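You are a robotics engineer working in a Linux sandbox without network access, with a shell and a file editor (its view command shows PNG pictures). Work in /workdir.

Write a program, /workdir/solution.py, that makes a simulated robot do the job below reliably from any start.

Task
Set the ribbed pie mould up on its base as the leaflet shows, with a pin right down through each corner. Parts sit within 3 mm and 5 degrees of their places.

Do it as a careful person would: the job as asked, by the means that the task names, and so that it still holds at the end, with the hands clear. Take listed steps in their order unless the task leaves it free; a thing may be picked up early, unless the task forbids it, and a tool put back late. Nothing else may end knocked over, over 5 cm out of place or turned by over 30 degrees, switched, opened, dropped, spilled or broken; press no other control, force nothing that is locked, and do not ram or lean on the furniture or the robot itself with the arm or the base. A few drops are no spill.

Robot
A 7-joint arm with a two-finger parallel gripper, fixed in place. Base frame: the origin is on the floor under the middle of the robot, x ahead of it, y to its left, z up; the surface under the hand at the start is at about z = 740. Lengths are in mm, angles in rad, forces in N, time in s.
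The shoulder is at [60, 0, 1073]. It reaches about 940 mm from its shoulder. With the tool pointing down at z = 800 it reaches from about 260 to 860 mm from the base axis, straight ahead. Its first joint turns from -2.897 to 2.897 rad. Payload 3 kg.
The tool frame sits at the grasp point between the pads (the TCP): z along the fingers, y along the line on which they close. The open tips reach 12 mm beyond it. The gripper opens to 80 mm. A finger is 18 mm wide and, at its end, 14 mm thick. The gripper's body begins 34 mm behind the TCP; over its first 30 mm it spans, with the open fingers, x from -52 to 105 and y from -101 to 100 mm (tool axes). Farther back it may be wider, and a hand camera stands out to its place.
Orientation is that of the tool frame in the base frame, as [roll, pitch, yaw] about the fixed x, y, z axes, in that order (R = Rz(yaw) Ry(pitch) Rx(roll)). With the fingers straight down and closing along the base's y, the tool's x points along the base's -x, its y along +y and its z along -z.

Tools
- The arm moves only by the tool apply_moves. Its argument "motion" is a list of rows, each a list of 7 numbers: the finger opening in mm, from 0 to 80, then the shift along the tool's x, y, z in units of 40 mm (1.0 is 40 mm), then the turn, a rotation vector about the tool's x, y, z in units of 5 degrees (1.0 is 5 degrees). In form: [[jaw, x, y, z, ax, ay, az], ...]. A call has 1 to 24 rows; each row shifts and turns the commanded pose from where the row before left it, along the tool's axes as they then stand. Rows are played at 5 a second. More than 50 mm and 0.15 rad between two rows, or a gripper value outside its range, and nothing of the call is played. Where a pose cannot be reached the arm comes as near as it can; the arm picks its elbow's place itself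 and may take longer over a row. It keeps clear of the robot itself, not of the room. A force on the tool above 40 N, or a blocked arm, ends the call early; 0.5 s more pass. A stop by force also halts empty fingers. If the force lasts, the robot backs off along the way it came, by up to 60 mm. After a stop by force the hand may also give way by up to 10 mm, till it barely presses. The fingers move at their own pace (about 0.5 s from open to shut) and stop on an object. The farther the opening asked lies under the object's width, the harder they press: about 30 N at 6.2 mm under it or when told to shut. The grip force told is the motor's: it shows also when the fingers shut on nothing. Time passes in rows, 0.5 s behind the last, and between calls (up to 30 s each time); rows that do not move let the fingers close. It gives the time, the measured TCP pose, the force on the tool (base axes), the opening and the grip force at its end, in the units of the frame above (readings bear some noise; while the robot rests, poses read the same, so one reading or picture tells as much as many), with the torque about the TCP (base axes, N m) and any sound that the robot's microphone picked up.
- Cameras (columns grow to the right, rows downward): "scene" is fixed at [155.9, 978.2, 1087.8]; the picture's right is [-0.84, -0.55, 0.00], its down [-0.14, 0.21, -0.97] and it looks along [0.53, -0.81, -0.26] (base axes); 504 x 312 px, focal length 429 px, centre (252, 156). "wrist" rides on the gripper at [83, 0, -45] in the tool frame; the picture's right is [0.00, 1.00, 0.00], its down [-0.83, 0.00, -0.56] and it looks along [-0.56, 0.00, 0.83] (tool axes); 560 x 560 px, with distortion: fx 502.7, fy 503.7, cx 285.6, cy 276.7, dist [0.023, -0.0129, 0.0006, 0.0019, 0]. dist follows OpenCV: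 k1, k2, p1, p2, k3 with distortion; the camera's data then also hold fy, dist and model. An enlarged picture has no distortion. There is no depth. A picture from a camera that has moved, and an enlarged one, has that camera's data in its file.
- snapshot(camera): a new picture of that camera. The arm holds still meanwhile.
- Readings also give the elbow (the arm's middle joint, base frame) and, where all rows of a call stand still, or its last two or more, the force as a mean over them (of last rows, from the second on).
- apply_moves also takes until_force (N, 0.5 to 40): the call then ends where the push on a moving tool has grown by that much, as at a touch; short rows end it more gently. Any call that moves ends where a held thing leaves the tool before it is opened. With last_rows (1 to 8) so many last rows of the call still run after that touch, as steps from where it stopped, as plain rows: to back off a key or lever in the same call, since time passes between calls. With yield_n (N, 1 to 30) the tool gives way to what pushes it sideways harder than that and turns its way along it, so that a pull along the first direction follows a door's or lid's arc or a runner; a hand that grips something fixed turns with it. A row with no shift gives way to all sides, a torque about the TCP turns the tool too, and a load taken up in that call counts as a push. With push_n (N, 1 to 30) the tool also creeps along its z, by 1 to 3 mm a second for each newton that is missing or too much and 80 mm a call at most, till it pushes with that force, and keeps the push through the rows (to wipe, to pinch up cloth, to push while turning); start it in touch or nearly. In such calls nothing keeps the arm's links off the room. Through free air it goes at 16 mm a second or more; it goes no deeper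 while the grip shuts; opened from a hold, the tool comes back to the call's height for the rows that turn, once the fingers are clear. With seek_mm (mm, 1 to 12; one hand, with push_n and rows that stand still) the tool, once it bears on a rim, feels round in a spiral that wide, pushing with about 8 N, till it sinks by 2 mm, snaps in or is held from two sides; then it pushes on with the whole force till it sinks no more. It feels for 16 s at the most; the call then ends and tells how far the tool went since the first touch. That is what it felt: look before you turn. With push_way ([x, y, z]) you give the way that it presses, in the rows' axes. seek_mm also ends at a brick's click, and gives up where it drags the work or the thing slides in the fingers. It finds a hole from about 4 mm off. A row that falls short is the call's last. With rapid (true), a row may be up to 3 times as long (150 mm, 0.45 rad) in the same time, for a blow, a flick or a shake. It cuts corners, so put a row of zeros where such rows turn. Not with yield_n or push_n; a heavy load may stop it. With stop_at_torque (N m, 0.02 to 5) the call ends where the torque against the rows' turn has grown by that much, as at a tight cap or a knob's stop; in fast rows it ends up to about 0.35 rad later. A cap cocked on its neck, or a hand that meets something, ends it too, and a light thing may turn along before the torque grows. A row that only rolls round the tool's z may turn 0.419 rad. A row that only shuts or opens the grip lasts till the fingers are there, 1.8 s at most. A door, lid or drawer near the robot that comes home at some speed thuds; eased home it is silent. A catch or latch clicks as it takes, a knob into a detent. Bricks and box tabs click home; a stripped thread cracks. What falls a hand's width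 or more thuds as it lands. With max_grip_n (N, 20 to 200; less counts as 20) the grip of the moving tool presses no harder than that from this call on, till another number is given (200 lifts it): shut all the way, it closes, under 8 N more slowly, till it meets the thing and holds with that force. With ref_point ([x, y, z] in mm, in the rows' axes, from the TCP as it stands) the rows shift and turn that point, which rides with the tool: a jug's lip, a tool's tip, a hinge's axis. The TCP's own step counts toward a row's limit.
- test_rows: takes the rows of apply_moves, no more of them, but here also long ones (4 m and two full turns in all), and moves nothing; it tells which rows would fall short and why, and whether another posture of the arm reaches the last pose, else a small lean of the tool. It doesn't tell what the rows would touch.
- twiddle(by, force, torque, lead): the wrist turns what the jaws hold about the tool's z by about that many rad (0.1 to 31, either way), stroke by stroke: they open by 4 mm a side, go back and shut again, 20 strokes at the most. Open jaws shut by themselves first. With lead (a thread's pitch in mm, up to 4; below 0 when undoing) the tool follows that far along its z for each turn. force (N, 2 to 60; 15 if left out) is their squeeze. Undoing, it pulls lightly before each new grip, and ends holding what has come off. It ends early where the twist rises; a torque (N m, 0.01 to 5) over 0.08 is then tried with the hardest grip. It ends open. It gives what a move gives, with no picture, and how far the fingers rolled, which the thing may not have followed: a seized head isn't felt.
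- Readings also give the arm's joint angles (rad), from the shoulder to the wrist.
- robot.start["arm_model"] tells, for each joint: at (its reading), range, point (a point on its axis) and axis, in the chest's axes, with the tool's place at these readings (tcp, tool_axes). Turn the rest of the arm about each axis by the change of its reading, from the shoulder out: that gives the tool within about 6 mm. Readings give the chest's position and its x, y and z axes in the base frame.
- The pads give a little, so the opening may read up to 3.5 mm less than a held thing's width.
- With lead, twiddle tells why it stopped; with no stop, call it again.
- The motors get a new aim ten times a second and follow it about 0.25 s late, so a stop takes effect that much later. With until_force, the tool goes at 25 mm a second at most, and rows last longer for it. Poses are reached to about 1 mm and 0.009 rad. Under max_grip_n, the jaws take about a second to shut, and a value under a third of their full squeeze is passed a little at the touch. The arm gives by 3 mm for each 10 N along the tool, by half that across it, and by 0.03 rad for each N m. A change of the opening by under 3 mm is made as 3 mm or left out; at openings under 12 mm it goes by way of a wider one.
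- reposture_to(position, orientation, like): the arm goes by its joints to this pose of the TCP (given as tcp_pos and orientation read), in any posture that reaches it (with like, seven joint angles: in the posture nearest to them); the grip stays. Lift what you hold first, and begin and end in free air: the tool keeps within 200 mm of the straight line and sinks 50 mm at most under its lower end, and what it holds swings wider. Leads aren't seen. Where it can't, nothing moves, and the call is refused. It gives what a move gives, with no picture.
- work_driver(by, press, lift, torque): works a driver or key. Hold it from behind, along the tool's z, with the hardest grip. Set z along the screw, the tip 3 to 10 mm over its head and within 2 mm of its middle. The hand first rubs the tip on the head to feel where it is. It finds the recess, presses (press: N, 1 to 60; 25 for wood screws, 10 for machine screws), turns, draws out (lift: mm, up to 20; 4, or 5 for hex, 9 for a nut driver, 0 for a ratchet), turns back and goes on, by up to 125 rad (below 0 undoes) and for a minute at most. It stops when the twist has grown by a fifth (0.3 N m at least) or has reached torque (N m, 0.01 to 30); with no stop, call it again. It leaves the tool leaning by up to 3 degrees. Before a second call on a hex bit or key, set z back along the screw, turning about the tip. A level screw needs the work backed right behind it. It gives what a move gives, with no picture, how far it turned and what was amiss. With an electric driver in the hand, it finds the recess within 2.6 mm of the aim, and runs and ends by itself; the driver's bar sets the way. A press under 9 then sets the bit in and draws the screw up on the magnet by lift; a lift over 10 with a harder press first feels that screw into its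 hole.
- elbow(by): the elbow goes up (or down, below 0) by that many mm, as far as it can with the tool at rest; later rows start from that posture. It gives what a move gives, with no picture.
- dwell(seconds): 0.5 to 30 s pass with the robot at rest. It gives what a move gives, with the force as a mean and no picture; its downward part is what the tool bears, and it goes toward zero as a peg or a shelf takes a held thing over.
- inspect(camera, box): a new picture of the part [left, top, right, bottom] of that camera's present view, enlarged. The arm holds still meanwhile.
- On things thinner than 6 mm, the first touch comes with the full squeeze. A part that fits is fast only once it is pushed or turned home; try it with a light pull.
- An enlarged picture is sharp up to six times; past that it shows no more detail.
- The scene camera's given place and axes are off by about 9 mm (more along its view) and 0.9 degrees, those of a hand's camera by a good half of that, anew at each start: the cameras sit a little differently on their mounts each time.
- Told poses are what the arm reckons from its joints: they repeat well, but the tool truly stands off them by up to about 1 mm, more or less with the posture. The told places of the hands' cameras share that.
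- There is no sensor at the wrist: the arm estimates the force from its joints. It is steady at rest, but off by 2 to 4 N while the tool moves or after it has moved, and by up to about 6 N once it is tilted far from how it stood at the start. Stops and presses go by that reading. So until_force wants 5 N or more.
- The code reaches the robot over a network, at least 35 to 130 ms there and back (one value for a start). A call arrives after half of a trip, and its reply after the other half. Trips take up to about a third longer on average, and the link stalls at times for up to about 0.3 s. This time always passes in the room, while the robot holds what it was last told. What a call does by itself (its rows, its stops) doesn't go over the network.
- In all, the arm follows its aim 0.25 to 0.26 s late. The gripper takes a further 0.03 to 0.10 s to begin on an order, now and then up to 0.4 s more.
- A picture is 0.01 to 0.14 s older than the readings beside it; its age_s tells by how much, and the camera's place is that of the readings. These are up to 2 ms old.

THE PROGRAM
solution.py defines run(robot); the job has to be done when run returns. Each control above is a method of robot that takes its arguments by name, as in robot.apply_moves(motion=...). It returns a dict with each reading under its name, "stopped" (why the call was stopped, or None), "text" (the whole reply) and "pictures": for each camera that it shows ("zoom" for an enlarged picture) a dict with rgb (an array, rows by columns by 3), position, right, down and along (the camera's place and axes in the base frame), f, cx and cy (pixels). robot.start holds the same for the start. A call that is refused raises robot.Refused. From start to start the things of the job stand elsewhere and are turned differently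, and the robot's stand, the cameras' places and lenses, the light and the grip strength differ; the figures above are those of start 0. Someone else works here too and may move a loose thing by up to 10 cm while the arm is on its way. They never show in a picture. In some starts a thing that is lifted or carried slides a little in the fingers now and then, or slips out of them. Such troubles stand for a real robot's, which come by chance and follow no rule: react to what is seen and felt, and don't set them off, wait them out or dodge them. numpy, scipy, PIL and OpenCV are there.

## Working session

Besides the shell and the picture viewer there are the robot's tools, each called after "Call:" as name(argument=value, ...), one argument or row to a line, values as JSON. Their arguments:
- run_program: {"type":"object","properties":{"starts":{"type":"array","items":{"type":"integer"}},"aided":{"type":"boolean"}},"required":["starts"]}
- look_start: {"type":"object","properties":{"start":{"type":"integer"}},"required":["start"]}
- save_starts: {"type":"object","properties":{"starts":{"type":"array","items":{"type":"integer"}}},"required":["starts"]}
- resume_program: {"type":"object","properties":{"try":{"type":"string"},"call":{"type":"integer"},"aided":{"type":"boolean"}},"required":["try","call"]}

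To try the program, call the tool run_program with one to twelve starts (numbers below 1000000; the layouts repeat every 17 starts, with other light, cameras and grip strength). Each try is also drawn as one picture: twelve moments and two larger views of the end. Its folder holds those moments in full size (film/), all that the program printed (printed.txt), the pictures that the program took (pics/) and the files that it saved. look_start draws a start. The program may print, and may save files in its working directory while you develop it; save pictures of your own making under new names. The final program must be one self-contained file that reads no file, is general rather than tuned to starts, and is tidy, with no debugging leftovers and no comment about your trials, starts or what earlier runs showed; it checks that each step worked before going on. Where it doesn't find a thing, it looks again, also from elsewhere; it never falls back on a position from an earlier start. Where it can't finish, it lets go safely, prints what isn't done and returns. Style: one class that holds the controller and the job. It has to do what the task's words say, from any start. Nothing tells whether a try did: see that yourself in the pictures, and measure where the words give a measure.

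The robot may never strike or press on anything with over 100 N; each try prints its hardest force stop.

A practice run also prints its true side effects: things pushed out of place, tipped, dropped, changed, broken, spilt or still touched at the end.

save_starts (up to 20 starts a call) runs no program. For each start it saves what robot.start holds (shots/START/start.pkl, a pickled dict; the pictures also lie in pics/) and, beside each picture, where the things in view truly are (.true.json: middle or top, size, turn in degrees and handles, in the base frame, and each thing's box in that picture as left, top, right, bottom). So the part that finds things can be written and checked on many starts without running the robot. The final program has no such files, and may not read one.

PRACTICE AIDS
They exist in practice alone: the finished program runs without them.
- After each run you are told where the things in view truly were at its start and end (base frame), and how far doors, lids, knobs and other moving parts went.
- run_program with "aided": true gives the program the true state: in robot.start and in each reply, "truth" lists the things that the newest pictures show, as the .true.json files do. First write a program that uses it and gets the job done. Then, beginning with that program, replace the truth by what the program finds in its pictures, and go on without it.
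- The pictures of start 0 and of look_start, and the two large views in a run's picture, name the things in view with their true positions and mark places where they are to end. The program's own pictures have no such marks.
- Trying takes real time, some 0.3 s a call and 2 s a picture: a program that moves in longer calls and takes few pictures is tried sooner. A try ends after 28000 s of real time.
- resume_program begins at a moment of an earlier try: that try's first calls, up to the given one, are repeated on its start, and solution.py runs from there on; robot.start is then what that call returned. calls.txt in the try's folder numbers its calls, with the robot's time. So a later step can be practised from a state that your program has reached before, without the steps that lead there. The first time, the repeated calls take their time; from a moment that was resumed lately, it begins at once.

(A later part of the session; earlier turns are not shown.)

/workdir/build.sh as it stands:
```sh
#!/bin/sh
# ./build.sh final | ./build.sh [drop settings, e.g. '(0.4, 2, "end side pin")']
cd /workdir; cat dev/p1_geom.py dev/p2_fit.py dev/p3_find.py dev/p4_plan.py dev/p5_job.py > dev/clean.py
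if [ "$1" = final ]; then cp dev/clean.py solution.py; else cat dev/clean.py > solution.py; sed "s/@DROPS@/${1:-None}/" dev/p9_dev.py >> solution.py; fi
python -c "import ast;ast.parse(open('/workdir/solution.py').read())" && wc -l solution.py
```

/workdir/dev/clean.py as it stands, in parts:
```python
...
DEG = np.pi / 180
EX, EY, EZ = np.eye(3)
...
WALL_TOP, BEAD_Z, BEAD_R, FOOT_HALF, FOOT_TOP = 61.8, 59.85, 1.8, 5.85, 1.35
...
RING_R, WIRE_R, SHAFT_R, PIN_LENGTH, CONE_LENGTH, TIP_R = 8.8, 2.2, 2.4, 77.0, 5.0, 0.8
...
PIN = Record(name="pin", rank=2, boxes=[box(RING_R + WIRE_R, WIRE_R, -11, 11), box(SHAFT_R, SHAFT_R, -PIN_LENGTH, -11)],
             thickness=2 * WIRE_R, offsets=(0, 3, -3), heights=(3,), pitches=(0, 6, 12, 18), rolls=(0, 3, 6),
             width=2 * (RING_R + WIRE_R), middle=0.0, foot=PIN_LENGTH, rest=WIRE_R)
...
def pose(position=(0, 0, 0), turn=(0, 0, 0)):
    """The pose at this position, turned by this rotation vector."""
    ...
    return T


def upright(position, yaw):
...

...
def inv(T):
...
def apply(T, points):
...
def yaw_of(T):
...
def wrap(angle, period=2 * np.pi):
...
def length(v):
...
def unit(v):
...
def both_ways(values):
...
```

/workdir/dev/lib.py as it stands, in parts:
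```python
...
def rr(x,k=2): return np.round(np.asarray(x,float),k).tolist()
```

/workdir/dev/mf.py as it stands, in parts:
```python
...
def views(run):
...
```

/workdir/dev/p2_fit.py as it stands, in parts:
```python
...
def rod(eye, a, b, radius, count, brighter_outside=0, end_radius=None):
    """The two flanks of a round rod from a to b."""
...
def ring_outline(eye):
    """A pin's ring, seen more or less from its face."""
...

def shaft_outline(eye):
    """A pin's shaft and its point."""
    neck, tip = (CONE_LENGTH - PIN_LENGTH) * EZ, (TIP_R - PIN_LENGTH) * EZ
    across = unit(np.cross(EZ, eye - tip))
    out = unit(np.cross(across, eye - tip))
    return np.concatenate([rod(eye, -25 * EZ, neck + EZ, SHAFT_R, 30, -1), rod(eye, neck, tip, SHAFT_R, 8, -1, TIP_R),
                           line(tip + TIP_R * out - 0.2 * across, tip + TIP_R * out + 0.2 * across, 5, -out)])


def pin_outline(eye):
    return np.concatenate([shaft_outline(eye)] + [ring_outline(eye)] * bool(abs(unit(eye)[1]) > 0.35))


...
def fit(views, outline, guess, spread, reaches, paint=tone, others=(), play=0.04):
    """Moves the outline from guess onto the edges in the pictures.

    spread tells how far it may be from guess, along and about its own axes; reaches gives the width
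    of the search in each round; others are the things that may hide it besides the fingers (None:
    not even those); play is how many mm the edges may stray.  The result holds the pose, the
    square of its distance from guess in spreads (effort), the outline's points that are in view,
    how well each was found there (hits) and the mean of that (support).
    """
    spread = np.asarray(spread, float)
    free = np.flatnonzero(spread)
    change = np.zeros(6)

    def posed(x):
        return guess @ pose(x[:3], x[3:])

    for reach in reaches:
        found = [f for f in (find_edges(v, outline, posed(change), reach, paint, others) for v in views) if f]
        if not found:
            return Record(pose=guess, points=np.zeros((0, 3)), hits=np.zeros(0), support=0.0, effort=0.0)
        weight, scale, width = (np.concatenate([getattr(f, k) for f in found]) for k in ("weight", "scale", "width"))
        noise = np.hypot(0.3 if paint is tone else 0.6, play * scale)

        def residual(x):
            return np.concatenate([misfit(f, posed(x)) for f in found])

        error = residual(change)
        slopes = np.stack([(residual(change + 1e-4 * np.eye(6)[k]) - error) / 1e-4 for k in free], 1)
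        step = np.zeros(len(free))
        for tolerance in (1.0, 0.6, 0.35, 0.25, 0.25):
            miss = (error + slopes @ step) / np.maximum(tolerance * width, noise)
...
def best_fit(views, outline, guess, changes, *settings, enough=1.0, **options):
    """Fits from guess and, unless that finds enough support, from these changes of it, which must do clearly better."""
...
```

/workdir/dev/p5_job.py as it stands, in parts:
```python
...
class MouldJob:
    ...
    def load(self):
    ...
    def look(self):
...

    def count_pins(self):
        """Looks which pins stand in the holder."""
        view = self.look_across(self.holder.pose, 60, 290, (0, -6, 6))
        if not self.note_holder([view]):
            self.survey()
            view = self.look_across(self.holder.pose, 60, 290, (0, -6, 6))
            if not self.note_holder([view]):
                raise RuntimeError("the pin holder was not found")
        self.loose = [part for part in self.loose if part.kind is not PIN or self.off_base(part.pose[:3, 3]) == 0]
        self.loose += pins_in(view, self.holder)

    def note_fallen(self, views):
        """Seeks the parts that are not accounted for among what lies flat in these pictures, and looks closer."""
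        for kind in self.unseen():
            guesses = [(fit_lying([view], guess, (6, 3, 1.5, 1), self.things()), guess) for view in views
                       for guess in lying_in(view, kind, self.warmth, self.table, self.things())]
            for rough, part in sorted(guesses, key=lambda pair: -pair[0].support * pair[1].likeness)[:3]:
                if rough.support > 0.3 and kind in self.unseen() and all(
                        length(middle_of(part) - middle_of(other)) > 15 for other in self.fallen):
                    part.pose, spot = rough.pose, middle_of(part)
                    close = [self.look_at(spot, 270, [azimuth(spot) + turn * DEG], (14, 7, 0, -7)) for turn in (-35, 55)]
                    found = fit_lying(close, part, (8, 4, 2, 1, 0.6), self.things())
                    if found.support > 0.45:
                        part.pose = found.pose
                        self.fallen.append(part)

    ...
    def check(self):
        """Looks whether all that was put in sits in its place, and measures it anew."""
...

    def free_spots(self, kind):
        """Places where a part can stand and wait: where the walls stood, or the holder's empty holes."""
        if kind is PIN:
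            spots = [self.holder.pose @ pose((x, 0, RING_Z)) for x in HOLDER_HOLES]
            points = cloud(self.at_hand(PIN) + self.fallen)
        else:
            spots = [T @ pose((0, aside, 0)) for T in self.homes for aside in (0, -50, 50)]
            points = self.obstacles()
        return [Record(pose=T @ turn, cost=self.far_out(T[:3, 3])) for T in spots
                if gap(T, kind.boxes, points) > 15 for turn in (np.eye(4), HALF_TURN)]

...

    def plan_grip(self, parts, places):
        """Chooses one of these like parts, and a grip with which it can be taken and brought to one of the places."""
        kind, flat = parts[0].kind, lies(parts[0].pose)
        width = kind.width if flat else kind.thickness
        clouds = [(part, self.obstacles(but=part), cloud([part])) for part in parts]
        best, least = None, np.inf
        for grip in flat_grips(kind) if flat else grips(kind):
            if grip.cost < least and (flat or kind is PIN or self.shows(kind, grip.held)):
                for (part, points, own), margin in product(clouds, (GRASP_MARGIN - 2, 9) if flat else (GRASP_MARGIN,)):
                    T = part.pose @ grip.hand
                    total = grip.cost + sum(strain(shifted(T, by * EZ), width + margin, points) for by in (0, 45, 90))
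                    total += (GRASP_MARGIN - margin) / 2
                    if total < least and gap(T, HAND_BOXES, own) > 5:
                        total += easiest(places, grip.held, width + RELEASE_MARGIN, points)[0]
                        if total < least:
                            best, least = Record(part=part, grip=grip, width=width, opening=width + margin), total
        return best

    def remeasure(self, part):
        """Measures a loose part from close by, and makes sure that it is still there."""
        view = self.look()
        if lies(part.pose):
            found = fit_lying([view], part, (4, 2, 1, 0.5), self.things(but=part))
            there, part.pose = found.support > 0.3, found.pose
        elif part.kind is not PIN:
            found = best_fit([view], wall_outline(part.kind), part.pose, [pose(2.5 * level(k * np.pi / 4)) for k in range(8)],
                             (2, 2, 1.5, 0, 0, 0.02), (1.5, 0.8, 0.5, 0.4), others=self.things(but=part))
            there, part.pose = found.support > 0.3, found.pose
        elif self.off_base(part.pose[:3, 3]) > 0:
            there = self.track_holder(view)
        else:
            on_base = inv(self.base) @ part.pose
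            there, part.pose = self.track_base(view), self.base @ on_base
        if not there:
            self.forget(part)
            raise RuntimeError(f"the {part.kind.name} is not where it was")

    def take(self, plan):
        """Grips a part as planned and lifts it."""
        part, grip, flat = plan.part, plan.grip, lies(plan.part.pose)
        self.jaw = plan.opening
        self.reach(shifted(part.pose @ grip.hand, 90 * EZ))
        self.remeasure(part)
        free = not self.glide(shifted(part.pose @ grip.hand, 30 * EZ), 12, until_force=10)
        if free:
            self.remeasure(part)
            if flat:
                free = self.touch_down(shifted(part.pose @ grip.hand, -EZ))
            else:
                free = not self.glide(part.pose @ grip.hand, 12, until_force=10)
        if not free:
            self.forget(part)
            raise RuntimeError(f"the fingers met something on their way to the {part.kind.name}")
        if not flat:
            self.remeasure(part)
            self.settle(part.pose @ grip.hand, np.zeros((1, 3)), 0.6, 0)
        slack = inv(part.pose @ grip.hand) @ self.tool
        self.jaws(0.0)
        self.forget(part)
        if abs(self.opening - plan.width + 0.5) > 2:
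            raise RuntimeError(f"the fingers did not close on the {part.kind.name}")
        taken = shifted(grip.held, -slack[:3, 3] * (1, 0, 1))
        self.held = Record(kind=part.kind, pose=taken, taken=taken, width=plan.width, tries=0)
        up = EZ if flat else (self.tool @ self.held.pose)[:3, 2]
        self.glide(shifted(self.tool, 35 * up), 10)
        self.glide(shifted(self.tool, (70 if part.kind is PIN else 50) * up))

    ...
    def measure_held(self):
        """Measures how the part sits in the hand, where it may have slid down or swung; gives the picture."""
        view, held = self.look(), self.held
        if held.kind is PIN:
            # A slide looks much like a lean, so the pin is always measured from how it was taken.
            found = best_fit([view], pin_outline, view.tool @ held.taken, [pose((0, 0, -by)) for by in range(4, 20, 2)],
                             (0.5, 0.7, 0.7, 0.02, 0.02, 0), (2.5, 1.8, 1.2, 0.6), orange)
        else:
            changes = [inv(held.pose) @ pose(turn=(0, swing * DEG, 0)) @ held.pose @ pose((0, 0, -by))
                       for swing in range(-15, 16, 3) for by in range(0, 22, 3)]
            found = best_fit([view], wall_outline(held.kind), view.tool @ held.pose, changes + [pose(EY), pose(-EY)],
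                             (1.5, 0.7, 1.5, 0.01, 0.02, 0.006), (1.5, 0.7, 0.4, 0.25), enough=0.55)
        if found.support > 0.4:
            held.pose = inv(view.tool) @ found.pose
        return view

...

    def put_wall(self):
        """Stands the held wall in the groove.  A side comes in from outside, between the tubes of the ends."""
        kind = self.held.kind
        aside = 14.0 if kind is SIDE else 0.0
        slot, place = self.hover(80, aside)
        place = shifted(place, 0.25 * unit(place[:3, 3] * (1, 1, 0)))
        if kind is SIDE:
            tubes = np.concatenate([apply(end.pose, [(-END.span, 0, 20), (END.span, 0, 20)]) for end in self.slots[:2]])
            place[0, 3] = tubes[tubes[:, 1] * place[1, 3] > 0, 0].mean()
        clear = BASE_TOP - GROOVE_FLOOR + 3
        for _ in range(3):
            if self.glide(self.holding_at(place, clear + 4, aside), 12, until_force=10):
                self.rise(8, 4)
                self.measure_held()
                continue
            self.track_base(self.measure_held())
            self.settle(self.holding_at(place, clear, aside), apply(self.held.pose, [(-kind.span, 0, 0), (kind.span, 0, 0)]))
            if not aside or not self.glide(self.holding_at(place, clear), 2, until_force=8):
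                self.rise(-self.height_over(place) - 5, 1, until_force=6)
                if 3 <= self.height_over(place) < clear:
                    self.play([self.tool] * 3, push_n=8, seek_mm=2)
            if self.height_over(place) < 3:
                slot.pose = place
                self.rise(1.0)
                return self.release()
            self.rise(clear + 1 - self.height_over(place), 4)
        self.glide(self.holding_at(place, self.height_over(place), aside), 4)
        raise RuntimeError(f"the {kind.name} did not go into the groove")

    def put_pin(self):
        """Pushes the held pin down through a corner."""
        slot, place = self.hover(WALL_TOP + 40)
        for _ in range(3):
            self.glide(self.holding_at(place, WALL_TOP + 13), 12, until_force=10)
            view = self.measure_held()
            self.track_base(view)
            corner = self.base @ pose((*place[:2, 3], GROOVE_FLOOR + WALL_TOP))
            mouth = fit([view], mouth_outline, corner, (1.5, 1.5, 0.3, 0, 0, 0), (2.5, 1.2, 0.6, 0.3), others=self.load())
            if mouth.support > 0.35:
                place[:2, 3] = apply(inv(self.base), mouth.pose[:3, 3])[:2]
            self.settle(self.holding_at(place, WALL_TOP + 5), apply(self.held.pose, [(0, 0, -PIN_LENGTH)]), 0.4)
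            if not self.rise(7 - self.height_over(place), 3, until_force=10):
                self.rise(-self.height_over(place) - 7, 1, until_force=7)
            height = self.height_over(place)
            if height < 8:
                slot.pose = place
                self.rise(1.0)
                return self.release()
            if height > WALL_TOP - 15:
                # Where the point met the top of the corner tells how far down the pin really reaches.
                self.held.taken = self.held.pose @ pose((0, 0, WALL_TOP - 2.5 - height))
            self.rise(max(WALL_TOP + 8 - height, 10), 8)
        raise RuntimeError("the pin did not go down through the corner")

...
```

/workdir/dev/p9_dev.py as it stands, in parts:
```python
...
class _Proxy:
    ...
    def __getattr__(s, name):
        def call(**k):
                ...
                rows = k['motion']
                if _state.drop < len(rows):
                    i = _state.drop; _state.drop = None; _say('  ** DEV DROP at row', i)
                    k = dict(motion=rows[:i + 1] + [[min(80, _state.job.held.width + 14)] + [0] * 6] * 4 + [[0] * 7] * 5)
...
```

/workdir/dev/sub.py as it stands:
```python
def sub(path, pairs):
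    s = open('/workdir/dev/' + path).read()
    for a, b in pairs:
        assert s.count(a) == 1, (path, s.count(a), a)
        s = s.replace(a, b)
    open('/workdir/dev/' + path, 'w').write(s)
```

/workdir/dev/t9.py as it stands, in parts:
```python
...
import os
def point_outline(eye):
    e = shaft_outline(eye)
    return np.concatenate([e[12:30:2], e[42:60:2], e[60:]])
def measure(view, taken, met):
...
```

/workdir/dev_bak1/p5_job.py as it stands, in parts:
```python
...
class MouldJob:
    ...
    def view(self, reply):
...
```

```bash
cd /workdir && cat dev/t5.py dev/t6.py | head -80; python - <<'EOF'
exec(open('dev/sub.py').read())
sub('p2_fit.py', [
('''def shaft_outline(eye):
    """A pin's shaft and its point."""
''','''def point_outline(eye):
    """The lower half of a pin's shaft, and its point."""
'''),
('''    return np.concatenate([rod(eye, -25 * EZ, neck + EZ, SHAFT_R, 30, -1), rod(eye, neck, tip, SHAFT_R, 8, -1, TIP_R),
''','''    return np.concatenate([rod(eye, -44 * EZ, neck + 2 * EZ, SHAFT_R, 9, -1), rod(eye, neck, tip, SHAFT_R, 8, -1, TIP_R),
'''),
('''    return np.concatenate([shaft_outline(eye)] + [ring_outline(eye)] * bool(abs(unit(eye)[1]) > 0.35))
''','''    return np.concatenate([ring_outline(eye), rod(eye, -14 * EZ, -42 * EZ, SHAFT_R, 15, -1), point_outline(eye)])
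'''),
('''        noise = np.hypot(0.3 if paint is tone else 0.6, play * scale)
''','''        noise = np.hypot(0.3, play * scale) if paint is tone else np.hypot(0.6, 0.25 * scale)
'''),
('play is how many mm the edges may stray.','play is how many mm plain edges may stray.'),
])
sub('p5_job.py', [
('''        if held.kind is PIN:
            # A slide looks much like a lean, so the pin is always measured from how it was taken.
            found = best_fit([view], pin_outline, view.tool @ held.taken, [pose((0, 0, -by)) for by in range(4, 20, 2)],
                             (0.5, 0.7, 0.7, 0.02, 0.02, 0), (2.5, 1.8, 1.2, 0.6), orange)
        else:
''','''        if held.kind is PIN:
            # A slide looks much like a lean.  Unless the pin's reach has been felt, a clear one counts as a slide.
            guess = view.tool @ held.taken
            slid = best_fit([view], point_outline, guess, [pose((0, 0, -by)) for by in range(4, 22, 4)],
                            (0, 1, 8, 0.02, 0, 0), (3, 2, 1.2, 0.8), orange)
            if not held.felt and slid.support > 0.6 and (inv(guess) @ slid.pose)[2, 3] < -3.5:
                guess = slid.pose
            found = best_fit([view], point_outline, guess, [pose(turn=(0, lean * DEG, 0)) for lean in both_ways(range(3, 30, 3))],
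                             (0.5, 0.7, 0.7, 0.02, 0.03, 0), (2.5, 1.8, 1.2, 0.8), orange, enough=0.62)
        else:
'''),
('width=plan.width, tries=0)','width=plan.width, tries=0, felt=False)'),
('''                self.held.taken = self.held.pose @ pose((0, 0, WALL_TOP - 2.5 - height))
''','''                slide = (inv(self.held.taken) @ self.held.pose)[2, 3] + WALL_TOP - 1 - height
                self.held.taken, self.held.felt = self.held.taken @ pose((0, 0, slide)), height > WALL_TOP - 5
'''),
('''            view = self.look()
            found = best_fit([view], pin_outline, view.tool @ self.held.pose,
                             [pose(turn=(0, tilt * DEG, 0)) for tilt in both_ways((5, 10, 15))],
                             (1, 1.5, 1.5, 0.1, 0.1, 0.02), (4, 2, 1.2, 0.6), orange)
''','''            view = self.look()
            found = best_fit([view], point_outline, view.tool @ self.held.pose,
                             [pose(turn=(0, tilt * DEG, 0)) for tilt in both_ways((5, 10, 15))],
                             (1, 1.5, 1.5, 0.1, 0.1, 0.02), (4, 2, 1.2, 0.6), orange)
'''),
])
EOF
```

```text
from lib import *
places=[(END,upright((x,0,3),np.pi/2)) for x in(-90,90)]+[(SIDE,upright((0,y,3),0)) for y in(-36,36)]+[(PIN,upright((x,y,80),0)) for x in(-90,90) for y in(-36,36)]
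R={}
for run in ('012_start5','012_start9','012_start11','012_start12','012_start1','012_start3'):
    L=open(f'/workdir/runs/{run}/trace.txt').read()
    ns=[int(n) for n in re.findall(r'> check(?:(?!look v)[\s\S])*look v(\d+)',L)]
    for n,v in load(run,ns).items():
        parts=[Record(kind=k,pose=v.base@P) for (k,P),s in zip(places,v.slots) if s is not None]
        base=fit([v],base_outline,v.base,(4,4,.7,0,0,.03),(6,3,1.5,.8,.5),others=parts).pose
        for i,((k,P),s) in enumerate(zip(places,v.slots)):
            oth=[Record(kind=kk,pose=base@PP) for j,((kk,PP),ss) in enumerate(zip(places,v.slots)) if ss is not None and j!=i]
            if k is PIN:
                f=fit([v],ring_outline,base@P,(2,.5,2,0,0,0),(5,2.5,1.2,.6),orange); g=0
            else:
                f=best_fit([v],wall_outline(k,8),base@P,[pose((0,y,0)) for y in(0,-1.2,1.2)],(1,1,.3,.005,.005,.015),(2,1,.5,.4),others=oth)
                se,br=glint(v,f.pose,k); g=br.sum()/(se.sum()+1)
            R.setdefault((k.name,s is not None),[]).append((f.support,g,*(inv(base@P)@f.pose)[:3,3]))
for k,a in R.items():
    a=np.array(a); print(k,len(a),'sup',rr(np.percentile(a[:,0],[0,10,50,90,100])),'glint',rr(np.percentile(a[:,1],[0,10,50,90,100])),'sum',rr(np.percentile(a[:,0]+a[:,1],[0,100])),'xyz',rr(a[:,2:].mean(0)),rr(a[:,2:].std(0)))
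from lib import *
ims=[]
for run,n,kind in (('011_start4',50,SIDE),('012_start10',35,END),('012_start6',38,END),('012_start10',35,SIDE),('012_start10',35,PIN)):
    v=load(run,[n])[n]; V=load(run,[2])[2]; w=table_colour(V)[0]
    places=[END,END,SIDE,SIDE]+[PIN]*4
    oth=[Record(kind=KINDS[k],pose=T) for k,T in v.things]+[Record(kind=k,pose=v.base@s) for k,s in zip(places,v.slots) if s is not None]
    t=time.time(); C=lying_in(v,kind,w,740,oth); print(run,kind.name,time.time()-t); im=None
    for c in C:
        f=fit_lying([v],c,(6,3,1.5,1),oth); print('  ',rr(c.likeness),rr(middle_of(c),0),rr(yaw_of(c.pose)/DEG,0),'sup',rr(f.support),rr(apply(f.pose,(0,0,kind.middle)),0),rr(f.pose[:3,1]))
        if im is None: im=draw(v,pin_outline if kind is PIN else flat_outline(kind),f.pose)
    if im is not None: ims.append(im)
mont(ims[:3],3,'/workdir/pics/a.png',560)
```

```bash
cd /workdir && python - <<'EOF'
exec(open('dev/sub.py').read())
sub('p5_job.py', [
('''            if height > WALL_TOP - 15:
''','''            if height > WALL_TOP - 8:
'''),
('pose((0, 0, slide)), height > WALL_TOP - 5','pose((0, 0, slide)), True'),
])
EOF
cat > dev/t11.py <<'EOF'
from lib import *
import os
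places=[upright((x,y,80),0) for x in(-90,90) for y in(-36,36)]
R={True:[],False:[]}
for run in sorted(os.listdir('/workdir/runs')):
    if run < '020' or not os.path.exists(f'/workdir/runs/{run}/views.pkl'): continue
    L=open(f'/workdir/runs/{run}/trace.txt').read()
    ns=[int(n) for n in re.findall(r'> check(?:(?!look v)[\s\S])*look v(\d+)',L)]
    for n,v in load(run,ns).items():
        if v.held or any(s is None for s in v.slots[:4]): continue
        for P in places:
            g=v.base@P
            f=best_fit([v],ring_outline,g,[upright((0,0,0),t*DEG) for t in range(20,180,20)],(2,1.5,1.5,0,0,0.15),(4,2.5,1.2,0.6),orange,enough=0.6)
            near=[x for x in v.truth if 'ring pin' in x['name'] and length(x['centre']-apply(g,(0,0,-33)))<6]
            D=inv(g)@f.pose
            R[bool(near)].append((f.support,*D[:3,3],wrap(yaw_of(D),np.pi)/DEG, wrap(near[0]['yaw']*DEG-yaw_of(f.pose),np.pi)/DEG if near else 0))
            if near and f.support<0.6 or not near and f.support>0.25: print(run,n,bool(near),rr(R[bool(near)][-1]))
for k,a in R.items():
    a=np.array(a); print(k,len(a),'sup',rr(np.percentile(a[:,0],[0,10,50,90,100])),'xyz yaw yawerr',rr(a[:,1:].mean(0)),rr(a[:,1:].std(0)),rr(np.abs(a[:,1:]).max(0)))
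EOF
cd dev; python t11.py; python t6.py
```

```text
020_start10 70 True [0.27, -0.26, -0.72, -0.17, -4.11, 3.97]
020_start10 78 True [0.43, 0.25, -0.95, -0.4, -2.06, 1.9]
020_start10 78 True [0.45, 1.36, -1.13, -0.03, 2.14, -2.3]
020_start10 85 True [0.49, 0.22, -0.54, -0.26, -0.42, 0.41]
020_start10 85 True [0.47, 1.25, -0.38, 0.17, 2.45, -2.47]
020_start10 93 True [0.46, -0.33, -0.65, -0.18, -1.06, 0.87]
020_start10 93 True [0.46, 0.07, -0.32, -0.1, 2.93, -3.12]
020_start10 103 True [0.43, 0.15, -0.59, -0.26, -2.51, 2.15]
020_start10 103 True [0.58, -0.73, -0.2, 0.03, -1.18, 0.82]
020_start10 103 True [0.53, -0.75, 1.26, 0.21, -1.42, 1.06]
020_start3 75 True [0.59, -1.46, 0.31, -0.4, -0.16, 0.41]
020_start3 83 False [0.74, -0.44, -1.28, 0.7, 2.1, 0.0]
020_start3 83 True [0.55, 0.62, 1.95, -0.41, 0.73, -0.33]
020_start3 91 True [0.36, 0.32, 1.51, -0.48, 0.38, -0.17]
020_start3 91 False [0.73, -1.08, -1.42, 0.65, 1.5, 0.0]
020_start3 91 True [0.42, -0.23, 1.44, -0.43, 0.1, 0.11]
020_start6 124 True [0.54, 0.97, -1.22, 0.62, -2.06, 1.77]
020_start6 135 True [0.53, -0.43, -0.06, -0.11, -1.9, 1.44]
020_start6 184 True [0.51, 0.08, -0.11, 0.03, -1.79, 1.34]
020_start6 223 True [0.54, 0.35, 0.16, 0.02, -1.96, 1.45]
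020_start6 264 True [0.55, -0.0, -0.18, 0.02, -1.08, 0.63]
025_start1 57 False [0.39, 0.4, -0.28, -0.16, -38.99, 0.0]
025_start1 60 False [0.4, 0.48, 0.21, -0.1, -39.42, 0.0]
025_start1 145 True [0.49, 1.79, 0.11, -0.43, -2.66, 2.86]
025_start1 152 True [0.46, 1.54, -0.03, -0.43, -2.97, 3.15]
025_start1 152 True [0.53, 0.54, 0.09, -0.08, 1.08, -0.9]
025_start1 160 True [0.37, 1.32, 0.43, -0.19, -0.63, 0.72]
025_start1 160 True [0.55, 1.4, -0.14, -0.41, 1.03, -0.94]
025_start1 160 True [0.45, 0.54, -1.91, -0.45, 0.84, -0.75]
025_start6 73 True [0.5, 1.84, -0.1, -0.37, -0.43, 0.22]
025_start6 73 True [0.43, 0.6, 1.0, -0.18, 0.29, 0.5]
True 55 sup [0.27, 0.43, 0.61, 0.74, 0.91] xyz yaw yawerr [0.69, -0.17, -0.13, -0.29, 0.26] [1.01, 0.77, 0.3, 1.39, 1.31] [2.42, 1.95, 0.73, 4.11, 3.97]
False 125 sup [0.0, 0.0, 0.0, 0.1, 0.74] xyz yaw yawerr [-0.02, -0.03, 0.0, -1.12, 0.0] [0.3, 0.24, 0.1, 28.01, 0.0] [1.99, 1.42, 0.7, 80.7, 0.0]
011_start4 side 0.580909013748169
   0.82 [689.0, 539.0, 746.0] -64.0 sup 0.7 [688.0, 539.0, 745.0] [-0.06, -0.03, 1.0]
   0.68 [694.0, 528.0, 746.0] 116.0 sup 0.47 [692.0, 525.0, 748.0] [-0.19, -0.1, 0.98]
012_start10 end 0.6308891773223877
   0.92 [761.0, 188.0, 746.0] -84.0 sup 0.56 [758.0, 188.0, 751.0] [-0.04, -0.05, 1.0]
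   0.67 [767.0, 193.0, 746.0] 140.0 sup 0.06 [768.0, 192.0, 741.0] [0.11, 0.09, 0.99]
   0.67 [767.0, 187.0, 746.0] 52.0 sup 0.03 [767.0, 187.0, 745.0] [0.02, -0.02, 1.0]
   0.64 [764.0, 182.0, 746.0] -8.0 sup 0.13 [763.0, 183.0, 748.0] [-0.04, 0.03, 1.0]
   0.64 [763.0, 196.0, 746.0] -160.0 sup 0.1 [760.0, 194.0, 749.0] [-0.03, -0.05, 1.0]
   0.63 [760.0, 202.0, 746.0] 96.0 sup 0.37 [756.0, 201.0, 754.0] [-0.22, -0.02, 0.97]
012_start6 end 0.3717777729034424
   0.58 [599.0, 310.0, 746.0] 180.0 sup 0.34 [598.0, 304.0, 750.0] [-0.07, -0.05, 1.0]
   0.53 [597.0, 310.0, 746.0] 68.0 sup 0.1 [599.0, 311.0, 747.0] [0.06, 0.02, 1.0]
   0.53 [594.0, 304.0, 746.0] -24.0 sup 0.1 [593.0, 303.0, 753.0] [0.11, 0.2, 0.97]
   0.53 [593.0, 300.0, 746.0] -112.0 sup 0.2 [594.0, 301.0, 744.0] [-0.02, 0.07, 1.0]
   0.5 [599.0, 303.0, 746.0] 28.0 sup 0.12 [602.0, 303.0, 747.0] [-0.0, -0.02, 1.0]
   0.46 [597.0, 316.0, 746.0] -64.0 sup 0.15 [598.0, 315.0, 745.0] [-0.02, -0.03, 1.0]
012_start10 side 0.6283285617828369
   0.38 [766.0, 149.0, 746.0] 96.0 sup 0.22 [762.0, 147.0, 754.0] [-0.22, -0.03, 0.98]
   0.38 [766.0, 151.0, 746.0] -84.0 sup 0.23 [765.0, 149.0, 746.0] [0.01, -0.0, 1.0]
012_start10 pin 0.5528442859649658
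```

```bash
cd /workdir && ./build.sh && python dev/names.py
```

```text
1765 solution.py
undefined []
unused ['_', '__init__']
self undefined set() unused {'run', '__init__'}
long lines [635, 901]
```

Call:
run_program(
  starts=[137,139,146,140,142,138],
  aided=true,
)

```text
start 137: the program ran to its end; ended at 439 s after 266 calls; force stops 0; side effects: none; picture: runs/026_start137/film.png
truly, at the start (base frame, mm): mould base middle [619.0, 313.0, 744.0], turned -155.0 degrees; mould end middle [695.0, 57.0, 771.0], turned -92.0 degrees; mould side middle [533.0, 570.0, 771.0], turned -88.0 degrees; mould end middle [556.0, 115.0, 771.0], turned -51.0 degrees; mould side middle [677.0, 538.0, 771.0], turned -85.0 degrees; brass ring pin middle [810.0, 168.0, 790.0], turned -77.0 degrees; brass ring pin middle [821.0, 124.0, 790.0], turned -77.0 degrees; brass ring pin middle [830.0, 80.0, 790.0], turned -77.0 degrees; brass ring pin middle [841.0, 36.0, 790.0], turned -77.0 degrees
truly, at the end (base frame, mm): mould base middle [619.0, 313.0, 744.0], turned -155.0 degrees; mould end middle [537.0, 276.0, 774.0], turned -65.0 degrees; mould side middle [635.0, 282.0, 774.0], turned -155.0 degrees; mould end middle [701.0, 352.0, 774.0], turned 115.0 degrees; mould side middle [605.0, 347.0, 774.0], turned -155.0 degrees; brass ring pin middle [554.0, 243.0, 787.0], turned 25.0 degrees; brass ring pin middle [717.0, 319.0, 787.0], turned 25.0 degrees; brass ring pin middle [523.0, 308.0, 787.0], turned 25.0 degrees; brass ring pin middle [686.0, 385.0, 787.0], turned 24.0 degrees; pin holder middle [825.0, 101.0, 758.0], turned -77.0 degrees; leaflet middle [1056.0, 293.0, 873.0], turned -89.0 degrees
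The mould is set up.
SCORE 8/8 worst [1.8, 1.0, 2.0]
dev drops 0

start 139: the program ran to its end; ended at 2411 s after 905 calls; force stops 0; side effects: none; picture: runs/026_start139/film.png
truly, at the start (base frame, mm): mould base middle [556.0, 213.0, 744.0], turned 155.0 degrees; mould end middle [524.0, 46.0, 771.0], turned -84.0 degrees; mould side middle [616.0, 490.0, 771.0], turned -96.0 degrees; mould end middle [471.0, -18.0, 771.0], turned -73.0 degrees; mould side middle [766.0, 329.0, 771.0], turned -70.0 degrees; brass ring pin middle [676.0, 16.0, 790.0], turned -64.0 degrees; brass ring pin middle [696.0, -25.0, 790.0], turned -64.0 degrees; brass ring pin middle [715.0, -66.0, 790.0], turned -64.0 degrees; brass ring pin middle [735.0, -106.0, 790.0], turned -64.0 degrees; pin holder middle [705.0, -46.0, 758.0], turned -64.0 degrees
truly, at the end (base frame, mm): mould base middle [557.0, 213.0, 744.0], turned 155.0 degrees; mould end middle [638.0, 174.0, 774.0], turned -114.0 degrees; mould side middle [571.0, 246.0, 774.0], turned -25.0 degrees; mould end middle [475.0, 252.0, 774.0], turned -114.0 degrees; mould side middle [543.0, 179.0, 774.0], turned -25.0 degrees; brass ring pin middle [677.0, 16.0, 790.0], turned -64.0 degrees; brass ring pin middle [696.0, -24.0, 790.0], turned -64.0 degrees; brass ring pin middle [467.0, 144.0, 742.0], turned -134.0 degrees; brass ring pin middle [624.0, 142.0, 787.0], turned -25.0 degrees; pin holder middle [705.0, -46.0, 758.0], turned -64.0 degrees
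Setback: the side slipped out of the fingers.
Setback: the pin slipped out of the fingers.
Not done: 3 pin(s) not in place.
SCORE 5/8 worst [181.5, 71.0, 90.0]
dev drops 0

start 146: the program ran to its end; ended at 4000 s after 2218 calls; force stops 0; side effects: none; picture: runs/026_start146/film.png
truly, at the start (base frame, mm): mould base middle [698.0, 177.0, 744.0], turned -176.0 degrees; mould end middle [502.0, 3.0, 771.0], turned -74.0 degrees; mould side middle [565.0, 407.0, 771.0], turned -82.0 degrees; mould end middle [546.0, 124.0, 771.0], turned -93.0 degrees; mould side middle [648.0, 444.0, 771.0], turned -85.0 degrees; brass ring pin middle [680.0, -2.0, 790.0], turned -96.0 degrees; brass ring pin middle [677.0, -46.0, 790.0], turned -96.0 degrees; brass ring pin middle [671.0, -91.0, 790.0], turned -96.0 degrees; brass ring pin middle [668.0, -136.0, 790.0], turned -96.0 degrees; pin holder middle [673.0, -70.0, 758.0], turned -96.0 degrees
truly, at the end (base frame, mm): mould base middle [698.0, 177.0, 744.0], turned -176.0 degrees; mould end middle [615.0, 412.0, 771.0], turned -82.0 degrees; mould side middle [700.0, 460.0, 771.0], turned -172.0 degrees; mould end middle [788.0, 183.0, 774.0], turned -85.0 degrees; mould side middle [547.0, 123.0, 771.0], turned 87.0 degrees; brass ring pin middle [676.0, 94.0, 747.0], turned 15.0 degrees; brass ring pin middle [676.0, -48.0, 790.0], turned 85.0 degrees; brass ring pin middle [681.0, -1.0, 790.0], turned -95.0 degrees; brass ring pin middle [611.0, 449.0, 784.0], turned 8.0 degrees; pin holder middle [673.0, -69.0, 758.0], turned -95.0 degrees; leaflet middle [1007.0, 185.0, 873.0], turned -88.0 degrees
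Setback: the side slipped out of the fingers.
Setback: the pin slipped out of the fingers.
Setback: the pin slipped out of the fingers.
Setback: no pin was found that can be taken.
Setback: the pin slipped out of the fingers.
Setback: the side slipped out of the fingers.
Setback: the end is not where it was.
Setback: no end was found that can be taken.
Setback: no end was found that can be taken.
Setback: no end was found that can be taken.
Setback: no end was found that can be taken.
Setback: no end was found that can be taken.
Not done: 1 end(s), 2 side(s), 4 pin(s) not in place.
SCORE 1/8 worst [247.1, 83.0, 83.0]
dev drops 0

start 140: the program ran to its end; ended at 765 s after 432 calls; force stops 0; side effects: none; picture: runs/026_start140/film.png
truly, at the start (base frame, mm): mould base middle [584.0, 276.0, 744.0], turned 6.0 degrees; mould end middle [522.0, 141.0, 771.0], turned -127.0 degrees; mould side middle [548.0, 518.0, 771.0], turned -58.0 degrees; mould end middle [589.0, 58.0, 771.0], turned -89.0 degrees; mould side middle [708.0, 552.0, 771.0], turned -64.0 degrees; brass ring pin middle [669.0, 99.0, 790.0], turned -70.0 degrees; brass ring pin middle [686.0, 57.0, 790.0], turned -70.0 degrees; brass ring pin middle [700.0, 15.0, 790.0], turned -70.0 degrees; brass ring pin middle [716.0, -27.0, 790.0], turned -70.0 degrees; pin holder middle [692.0, 35.0, 758.0], turned -70.0 degrees
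truly, at the end (base frame, mm): mould base middle [584.0, 275.0, 744.0], turned 6.0 degrees; mould end middle [495.0, 265.0, 774.0], turned -84.0 degrees; mould side middle [588.0, 240.0, 774.0], turned -174.0 degrees; mould end middle [674.0, 286.0, 774.0], turned 98.0 degrees; mould side middle [580.0, 311.0, 774.0], turned -173.0 degrees; brass ring pin middle [498.0, 230.0, 787.0], turned 6.0 degrees; brass ring pin middle [491.0, 301.0, 787.0], turned 7.0 degrees; brass ring pin middle [670.0, 322.0, 787.0], turned -174.0 degrees; brass ring pin middle [678.0, 250.0, 787.0], turned 8.0 degrees; pin holder middle [692.0, 35.0, 758.0], turned -70.0 degrees; leaflet middle [936.0, 200.0, 873.0], turned -106.0 degrees
Setback: the pin slipped out of the fingers.
Setback: the pin slipped out of the fingers.
The mould is set up.
SCORE 8/8 worst [1.8, 2.0, 2.0]
dev drops 0

start 142: the program ran to its end; ended at 403 s after 261 calls; force stops 0; side effects: none; picture: runs/026_start142/film.png
truly, at the start (base frame, mm): mould base middle [593.0, 174.0, 744.0], turned 88.0 degrees; mould end middle [730.0, -53.0, 771.0], turned -83.0 degrees; mould side middle [610.0, 406.0, 771.0], turned -72.0 degrees; mould end middle [672.0, -43.0, 771.0], turned -83.0 degrees; mould side middle [785.0, 356.0, 771.0], turned -129.0 degrees; brass ring pin middle [853.0, 110.0, 790.0], turned -114.0 degrees; brass ring pin middle [835.0, 68.0, 790.0], turned -114.0 degrees; brass ring pin middle [817.0, 27.0, 790.0], turned -114.0 degrees; brass ring pin middle [799.0, -14.0, 790.0], turned -114.0 degrees
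truly, at the end (base frame, mm): mould base middle [593.0, 174.0, 744.0], turned 88.0 degrees; mould end middle [596.0, 264.0, 774.0], turned 179.0 degrees; mould side middle [629.0, 174.0, 774.0], turned -92.0 degrees; mould end middle [590.0, 84.0, 774.0], turned -2.0 degrees; mould side middle [557.0, 176.0, 774.0], turned -92.0 degrees; brass ring pin middle [560.0, 266.0, 787.0], turned -93.0 degrees; brass ring pin middle [554.0, 86.0, 787.0], turned -92.0 degrees; brass ring pin middle [626.0, 84.0, 787.0], turned -92.0 degrees; brass ring pin middle [631.0, 264.0, 787.0], turned -92.0 degrees; pin holder middle [828.0, 46.0, 758.0], turned -116.0 degrees
The mould is set up.
SCORE 8/8 worst [1.7, 1.0, 2.0]
dev drops 0

start 138: the program ran to its end; ended at 405 s after 263 calls; force stops 0; side effects: none; picture: runs/026_start138/film.png
truly, at the start (base frame, mm): mould base middle [620.0, 324.0, 744.0], turned 177.0 degrees; mould end middle [536.0, 180.0, 771.0], turned -123.0 degrees; mould side middle [455.0, 500.0, 771.0], turned -54.0 degrees; mould end middle [555.0, 60.0, 771.0], turned -64.0 degrees; mould side middle [683.0, 592.0, 771.0], turned -113.0 degrees; brass ring pin middle [676.0, 153.0, 790.0], turned -78.0 degrees; brass ring pin middle [686.0, 109.0, 790.0], turned -78.0 degrees; brass ring pin middle [695.0, 65.0, 790.0], turned -78.0 degrees; brass ring pin middle [706.0, 22.0, 790.0], turned -78.0 degrees; pin holder middle [690.0, 86.0, 758.0], turned -78.0 degrees
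truly, at the end (base frame, mm): mould base middle [620.0, 324.0, 744.0], turned 177.0 degrees; mould end middle [531.0, 330.0, 774.0], turned -93.0 degrees; mould side middle [624.0, 360.0, 774.0], turned -3.0 degrees; mould end middle [710.0, 319.0, 774.0], turned 86.0 degrees; mould side middle [618.0, 288.0, 774.0], turned -4.0 degrees; brass ring pin middle [528.0, 294.0, 787.0], turned -4.0 degrees; brass ring pin middle [708.0, 283.0, 787.0], turned -3.0 degrees; brass ring pin middle [533.0, 366.0, 787.0], turned -3.0 degrees; brass ring pin middle [713.0, 355.0, 787.0], turned -4.0 degrees; pin holder middle [690.0, 87.0, 758.0], turned -78.0 degrees; leaflet middle [943.0, 361.0, 873.0], turned -102.0 degrees
The mould is set up.
SCORE 8/8 worst [2.1, 1.0, 2.0]
dev drops 0
```

```bash
cd /workdir && cat > dev/tr.py <<'EOF'
import sys,re
# tr.py RUN [from_line to_line] : compact outline of a trace
L=open(f'/workdir/runs/{sys.argv[1]}/trace.txt').read().splitlines()
a,b=(int(sys.argv[2]),int(sys.argv[3])) if len(sys.argv)>3 else (0,len(L))
out=[];cur='';last=None;v=''
for i,l in enumerate(L[a:b],a+1):
    m=re.match(r'  look (v\d+)',l)
    if m: v=m[1]
    if l.startswith('> '):
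        w=l[2:].strip()
        if w.split()[0] in('hover','release','note_fallen','ramps','free_spots','count_pins','plan_grip','put_wall','put_pin'): continue
        if w!=last: cur+=f' {w}@{i}'
        last=w
    elif l.startswith('!') and (not out or l.split(':')[1] not in out[-1] or cur) or 'DEV DROP' in l or l.startswith('Trace') or 'Error' in l:
        out.append(f'{cur} {v} {l.strip()}'); cur=''; last=None
    elif 'TRUTH' in l and int(l.split()[-1].split('.')[0])>3:
        cur+=' <'+re.sub(r'\.0|mould |brass ring |TRUTH |,','',l.strip())+'>'
    elif l.startswith('  loose') and "fallen []" not in l: cur+=' {'+re.sub(r"\.0|[',()]",'',l.split('fallen')[1].split('leaflet')[0]).strip()+'}'
    elif 'grip None' in l or 'drag None' in l: cur+=' '+l.split()[0]+'=None'
print('\n'.join(o[:1500] for o in out+[cur]))
EOF
python dev/tr.py 026_start139 | cut -c1-1200; echo; python dev/tr.py 026_start140
```

```text
 calibrate@1 seek@55 survey@56 pick end@78 take@85 check@127 pick end@135 take@142 check@182 pick side@192 take@199 v35 ! take: the side slipped out of the fingers
 regroup@215 check@218 seek@228 pick side@233 take@240 check@287 pick side@299 take@306 check@351 pick pin@365 take@375 check@423 pick pin@439 take@449 v62 ! hover: the pin slipped out of the fingers
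 regroup@468 check@469 <pin [467 144 742] -134 90> seek@489 {[pin [444 166 743]]} grip=None plan_drag pin@504 drag@506 seek@514 {[pin [444 167 742]]} grip=None plan_drag pin@535 drag@537 seek@545 {[pin [444 166 742]]} grip=None plan_drag pin@566 drag@568 seek@576 {[pin [444 166 742]]} grip=None plan_drag pin@596 drag@598 seek@606 {[pin [444 166 742]]} grip=None plan_drag pin@627 drag@629 seek@637 {[pin [444 166 742]]} grip=None plan_drag pin@657 drag@659 seek@667 {[pin [444 167 742]]} grip=None plan_drag pin@688 drag@690 seek@698 {[pin [444 166 742]]} grip=None plan_drag pin@719 drag@721 seek@729 {[pin [444 167 743]]} grip=None plan_drag pin@749 drag@751 seek@759 {[pin [443 166 742]]} grip=None plan_drag pin@777 drag@779 seek@787 {[pin [444 167 742]]} grip=None plan_drag pin@807 drag@809 seek@817 {[pin [444 167 742]]} grip=None plan_drag pin@836 drag@838 seek@846 {[pin [444 166 742]]} grip=None plan_drag pin@864 drag@866 seek@874 {[pin [444 166 742]]} grip=None plan_drag pin@894 drag@896 seek@904 {[pin [444 167 742]]} grip=None plan_drag pin@924 drag@926 seek@934 {[pin [444 167 742]]} grip=None plan_drag pin@954 drag@956 seek@964 {[pin [444 166 743]]} grip=None plan_drag pin@985 dr

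 calibrate@1 seek@55 survey@56 pick end@78 take@85 check@129 pick end@137 take@144 check@191 pick side@201 take@208 check@255 pick side@267 take@274 check@321 pick pin@335 take@345 v49 ! hover: the pin slipped out of the fingers
 regroup@364 check@365 <pin [689 379 745] -161 86> seek@384 {[pin [701 347 745]]} grip=None plan_drag pin@400 drag@402 seek@409 {[pin [703 348 744]]} grip=None plan_drag pin@429 drag@431 seek@438 {[pin [704 348 742]]} grip=None plan_drag pin@458 drag@460 seek@467 {[pin [704 349 742]]} grip=None plan_drag pin@487 drag@489 seek@496 {[pin [704 349 742]]} grip=None plan_drag pin@516 drag@518 seek@525 {[pin [705 349 742]]} grip=None plan_drag pin@545 drag@547 seek@554 {[pin [704 349 742]]} grip=None plan_drag pin@574 drag@576 seek@583 {[pin [704 349 741]]} grip=None plan_drag pin@603 drag@605 seek@612 {[pin [704 349 742]]} grip=None plan_drag pin@632 drag@634 seek@642 <pin [618 420 742] -147 90> {[pin [637 392 742]]} grip=None plan_drag pin@663 drag@665 seek@673 <pin [572 503 742] -146 90> {[pin [592 474 742]]} stand_up@694 take@695 swing_up@715 check@758 pick pin@774 take@784 check@830 pick pin@848 take@858 v100 ! take: the pin slipped out of the fingers
 regroup@873 check@876 seek@896 pick pin@908 take@918 check@962 pick pin@982 take@992 check@1039
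```

```bash
cd /workdir && python dev/tr.py 026_start146 | cut -c1-1500
```

```text
 calibrate@1 seek@55 survey@56 pick end@79 take@86 check@129 pick end@137 take@144 check@188 pick side@198 take@206 v35 ! hover: the side slipped out of the fingers
 regroup@225 check@228 seek@239 pick side@244 take@251 check@297 pick side@309 take@316 check@359 pick pin@373 take@383 check@431 pick pin@447 take@457 check@501 pick pin@519 take@529 check@572 pick pin@597 take@607 v77 ! hover: the pin slipped out of the fingers
 regroup@626 check@627 <pin [773 87 742] 114 90> seek@649 {[pin [804 99 742]]} grip=None plan_drag pin@669 drag@671 seek@680 <pin [798 46 742] 114 90> {[pin [828 58 741]]} grip=None plan_drag pin@701 drag@703 seek@711 <pin [775 6 742] 113 90> {[pin [805 17 742]]} stand_up@732 take@733 v89 ! stand_up: the pin slipped out of the fingers
 regroup@750 check@751 <pin [682 97 747] 15 83> seek@773 survey@796 pick pin@1049 v156 ! pick: no pin was found that can be taken
 regroup@1051 check@1052 seek@1073 survey@1074 {[pin [714 108 742]]} {[pin [714 108 742]]} grip=None plan_drag pin@1133 drag=None take_out@1135 take@1140 set_aside@1160 grip=None plan_drag pin@1180 drag=None take_out@1182 take@1187 set_aside@1207 grip=None plan_drag pin@1227 drag=None take_out@1229 take@1234 v181 ! take: the pin slipped out of the fingers
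 regroup@1252 check@1255 {[pin [714 108 742]]} grip=None plan_drag pin@1277 drag=None take_out@1279 take@1284 set_aside@1299 grip=None plan_drag pin@1317 drag=None take_out@1319 take@1324 v189 ! take: the side slipped out of the fingers
 regroup@1340 check@1343 {[pin [714 108 742]]} seek@1353 survey@1357 {[pin [714 108 742]]} {[pin [714 108 742]]} grip=None plan_drag pin@1383 drag=None take_out@1385 take@1390 set_aside@1404 grip=None plan_drag pin@1422 drag=None take_out@1424 take@1429 set_aside@1444 grip=None plan_drag pin@1462 drag@1464 seek@1470 survey@1499 {[pin [714 105 746]]} {[pin [714 105 746]]} grip=None plan_drag pin@1555 drag@1557 seek@1563 survey@1588 {[pin [713 104 746]]} {[pin [713 104 746]]} grip=None plan_drag pin@1783 drag@1785 seek@1791 survey@1816 {[pin [713 105 746]]} {[pin [713 105 746]]} grip=None plan_drag pin@1945 drag@1947 seek@1953 {[pin [711 104 746]]} grip=None plan_drag pin@1971 drag@1973 seek@1979 <pin [677 94 747] 15 83> survey@2005 {[pin [710 103 746]]} {[pin [710 103 746]]} grip=None plan_drag pin@2134 drag@2136 seek@2142 survey@2167 pick end@2427 take@2434 check@2477 seek@2484 survey@2496 pick end@2753 v483 ! pick: the end is not where it was
 regroup@2759 check@2760 seek@2772 survey@2783 pick end@3232 v562 ! pick: no end was found that can be taken
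 regroup@3234 check@3235 seek@3247 survey@3248 pick end@3694 v639 ! pick: no end was found that can be taken
 regroup@3696 check@3697 seek@3709 survey@3710 pick end@4172 v722 ! pick: no end was found that can be taken
 regroup@4174 check@4175 seek@4187 survey@4188 pick end@4627 v799 ! pick: no end was found that can be taken
 regroup@4629 check@4630 seek@4642 survey@4643 pick end@5104 v882 ! pick: no end was found that can be taken
 regroup@5106 check@5107
```

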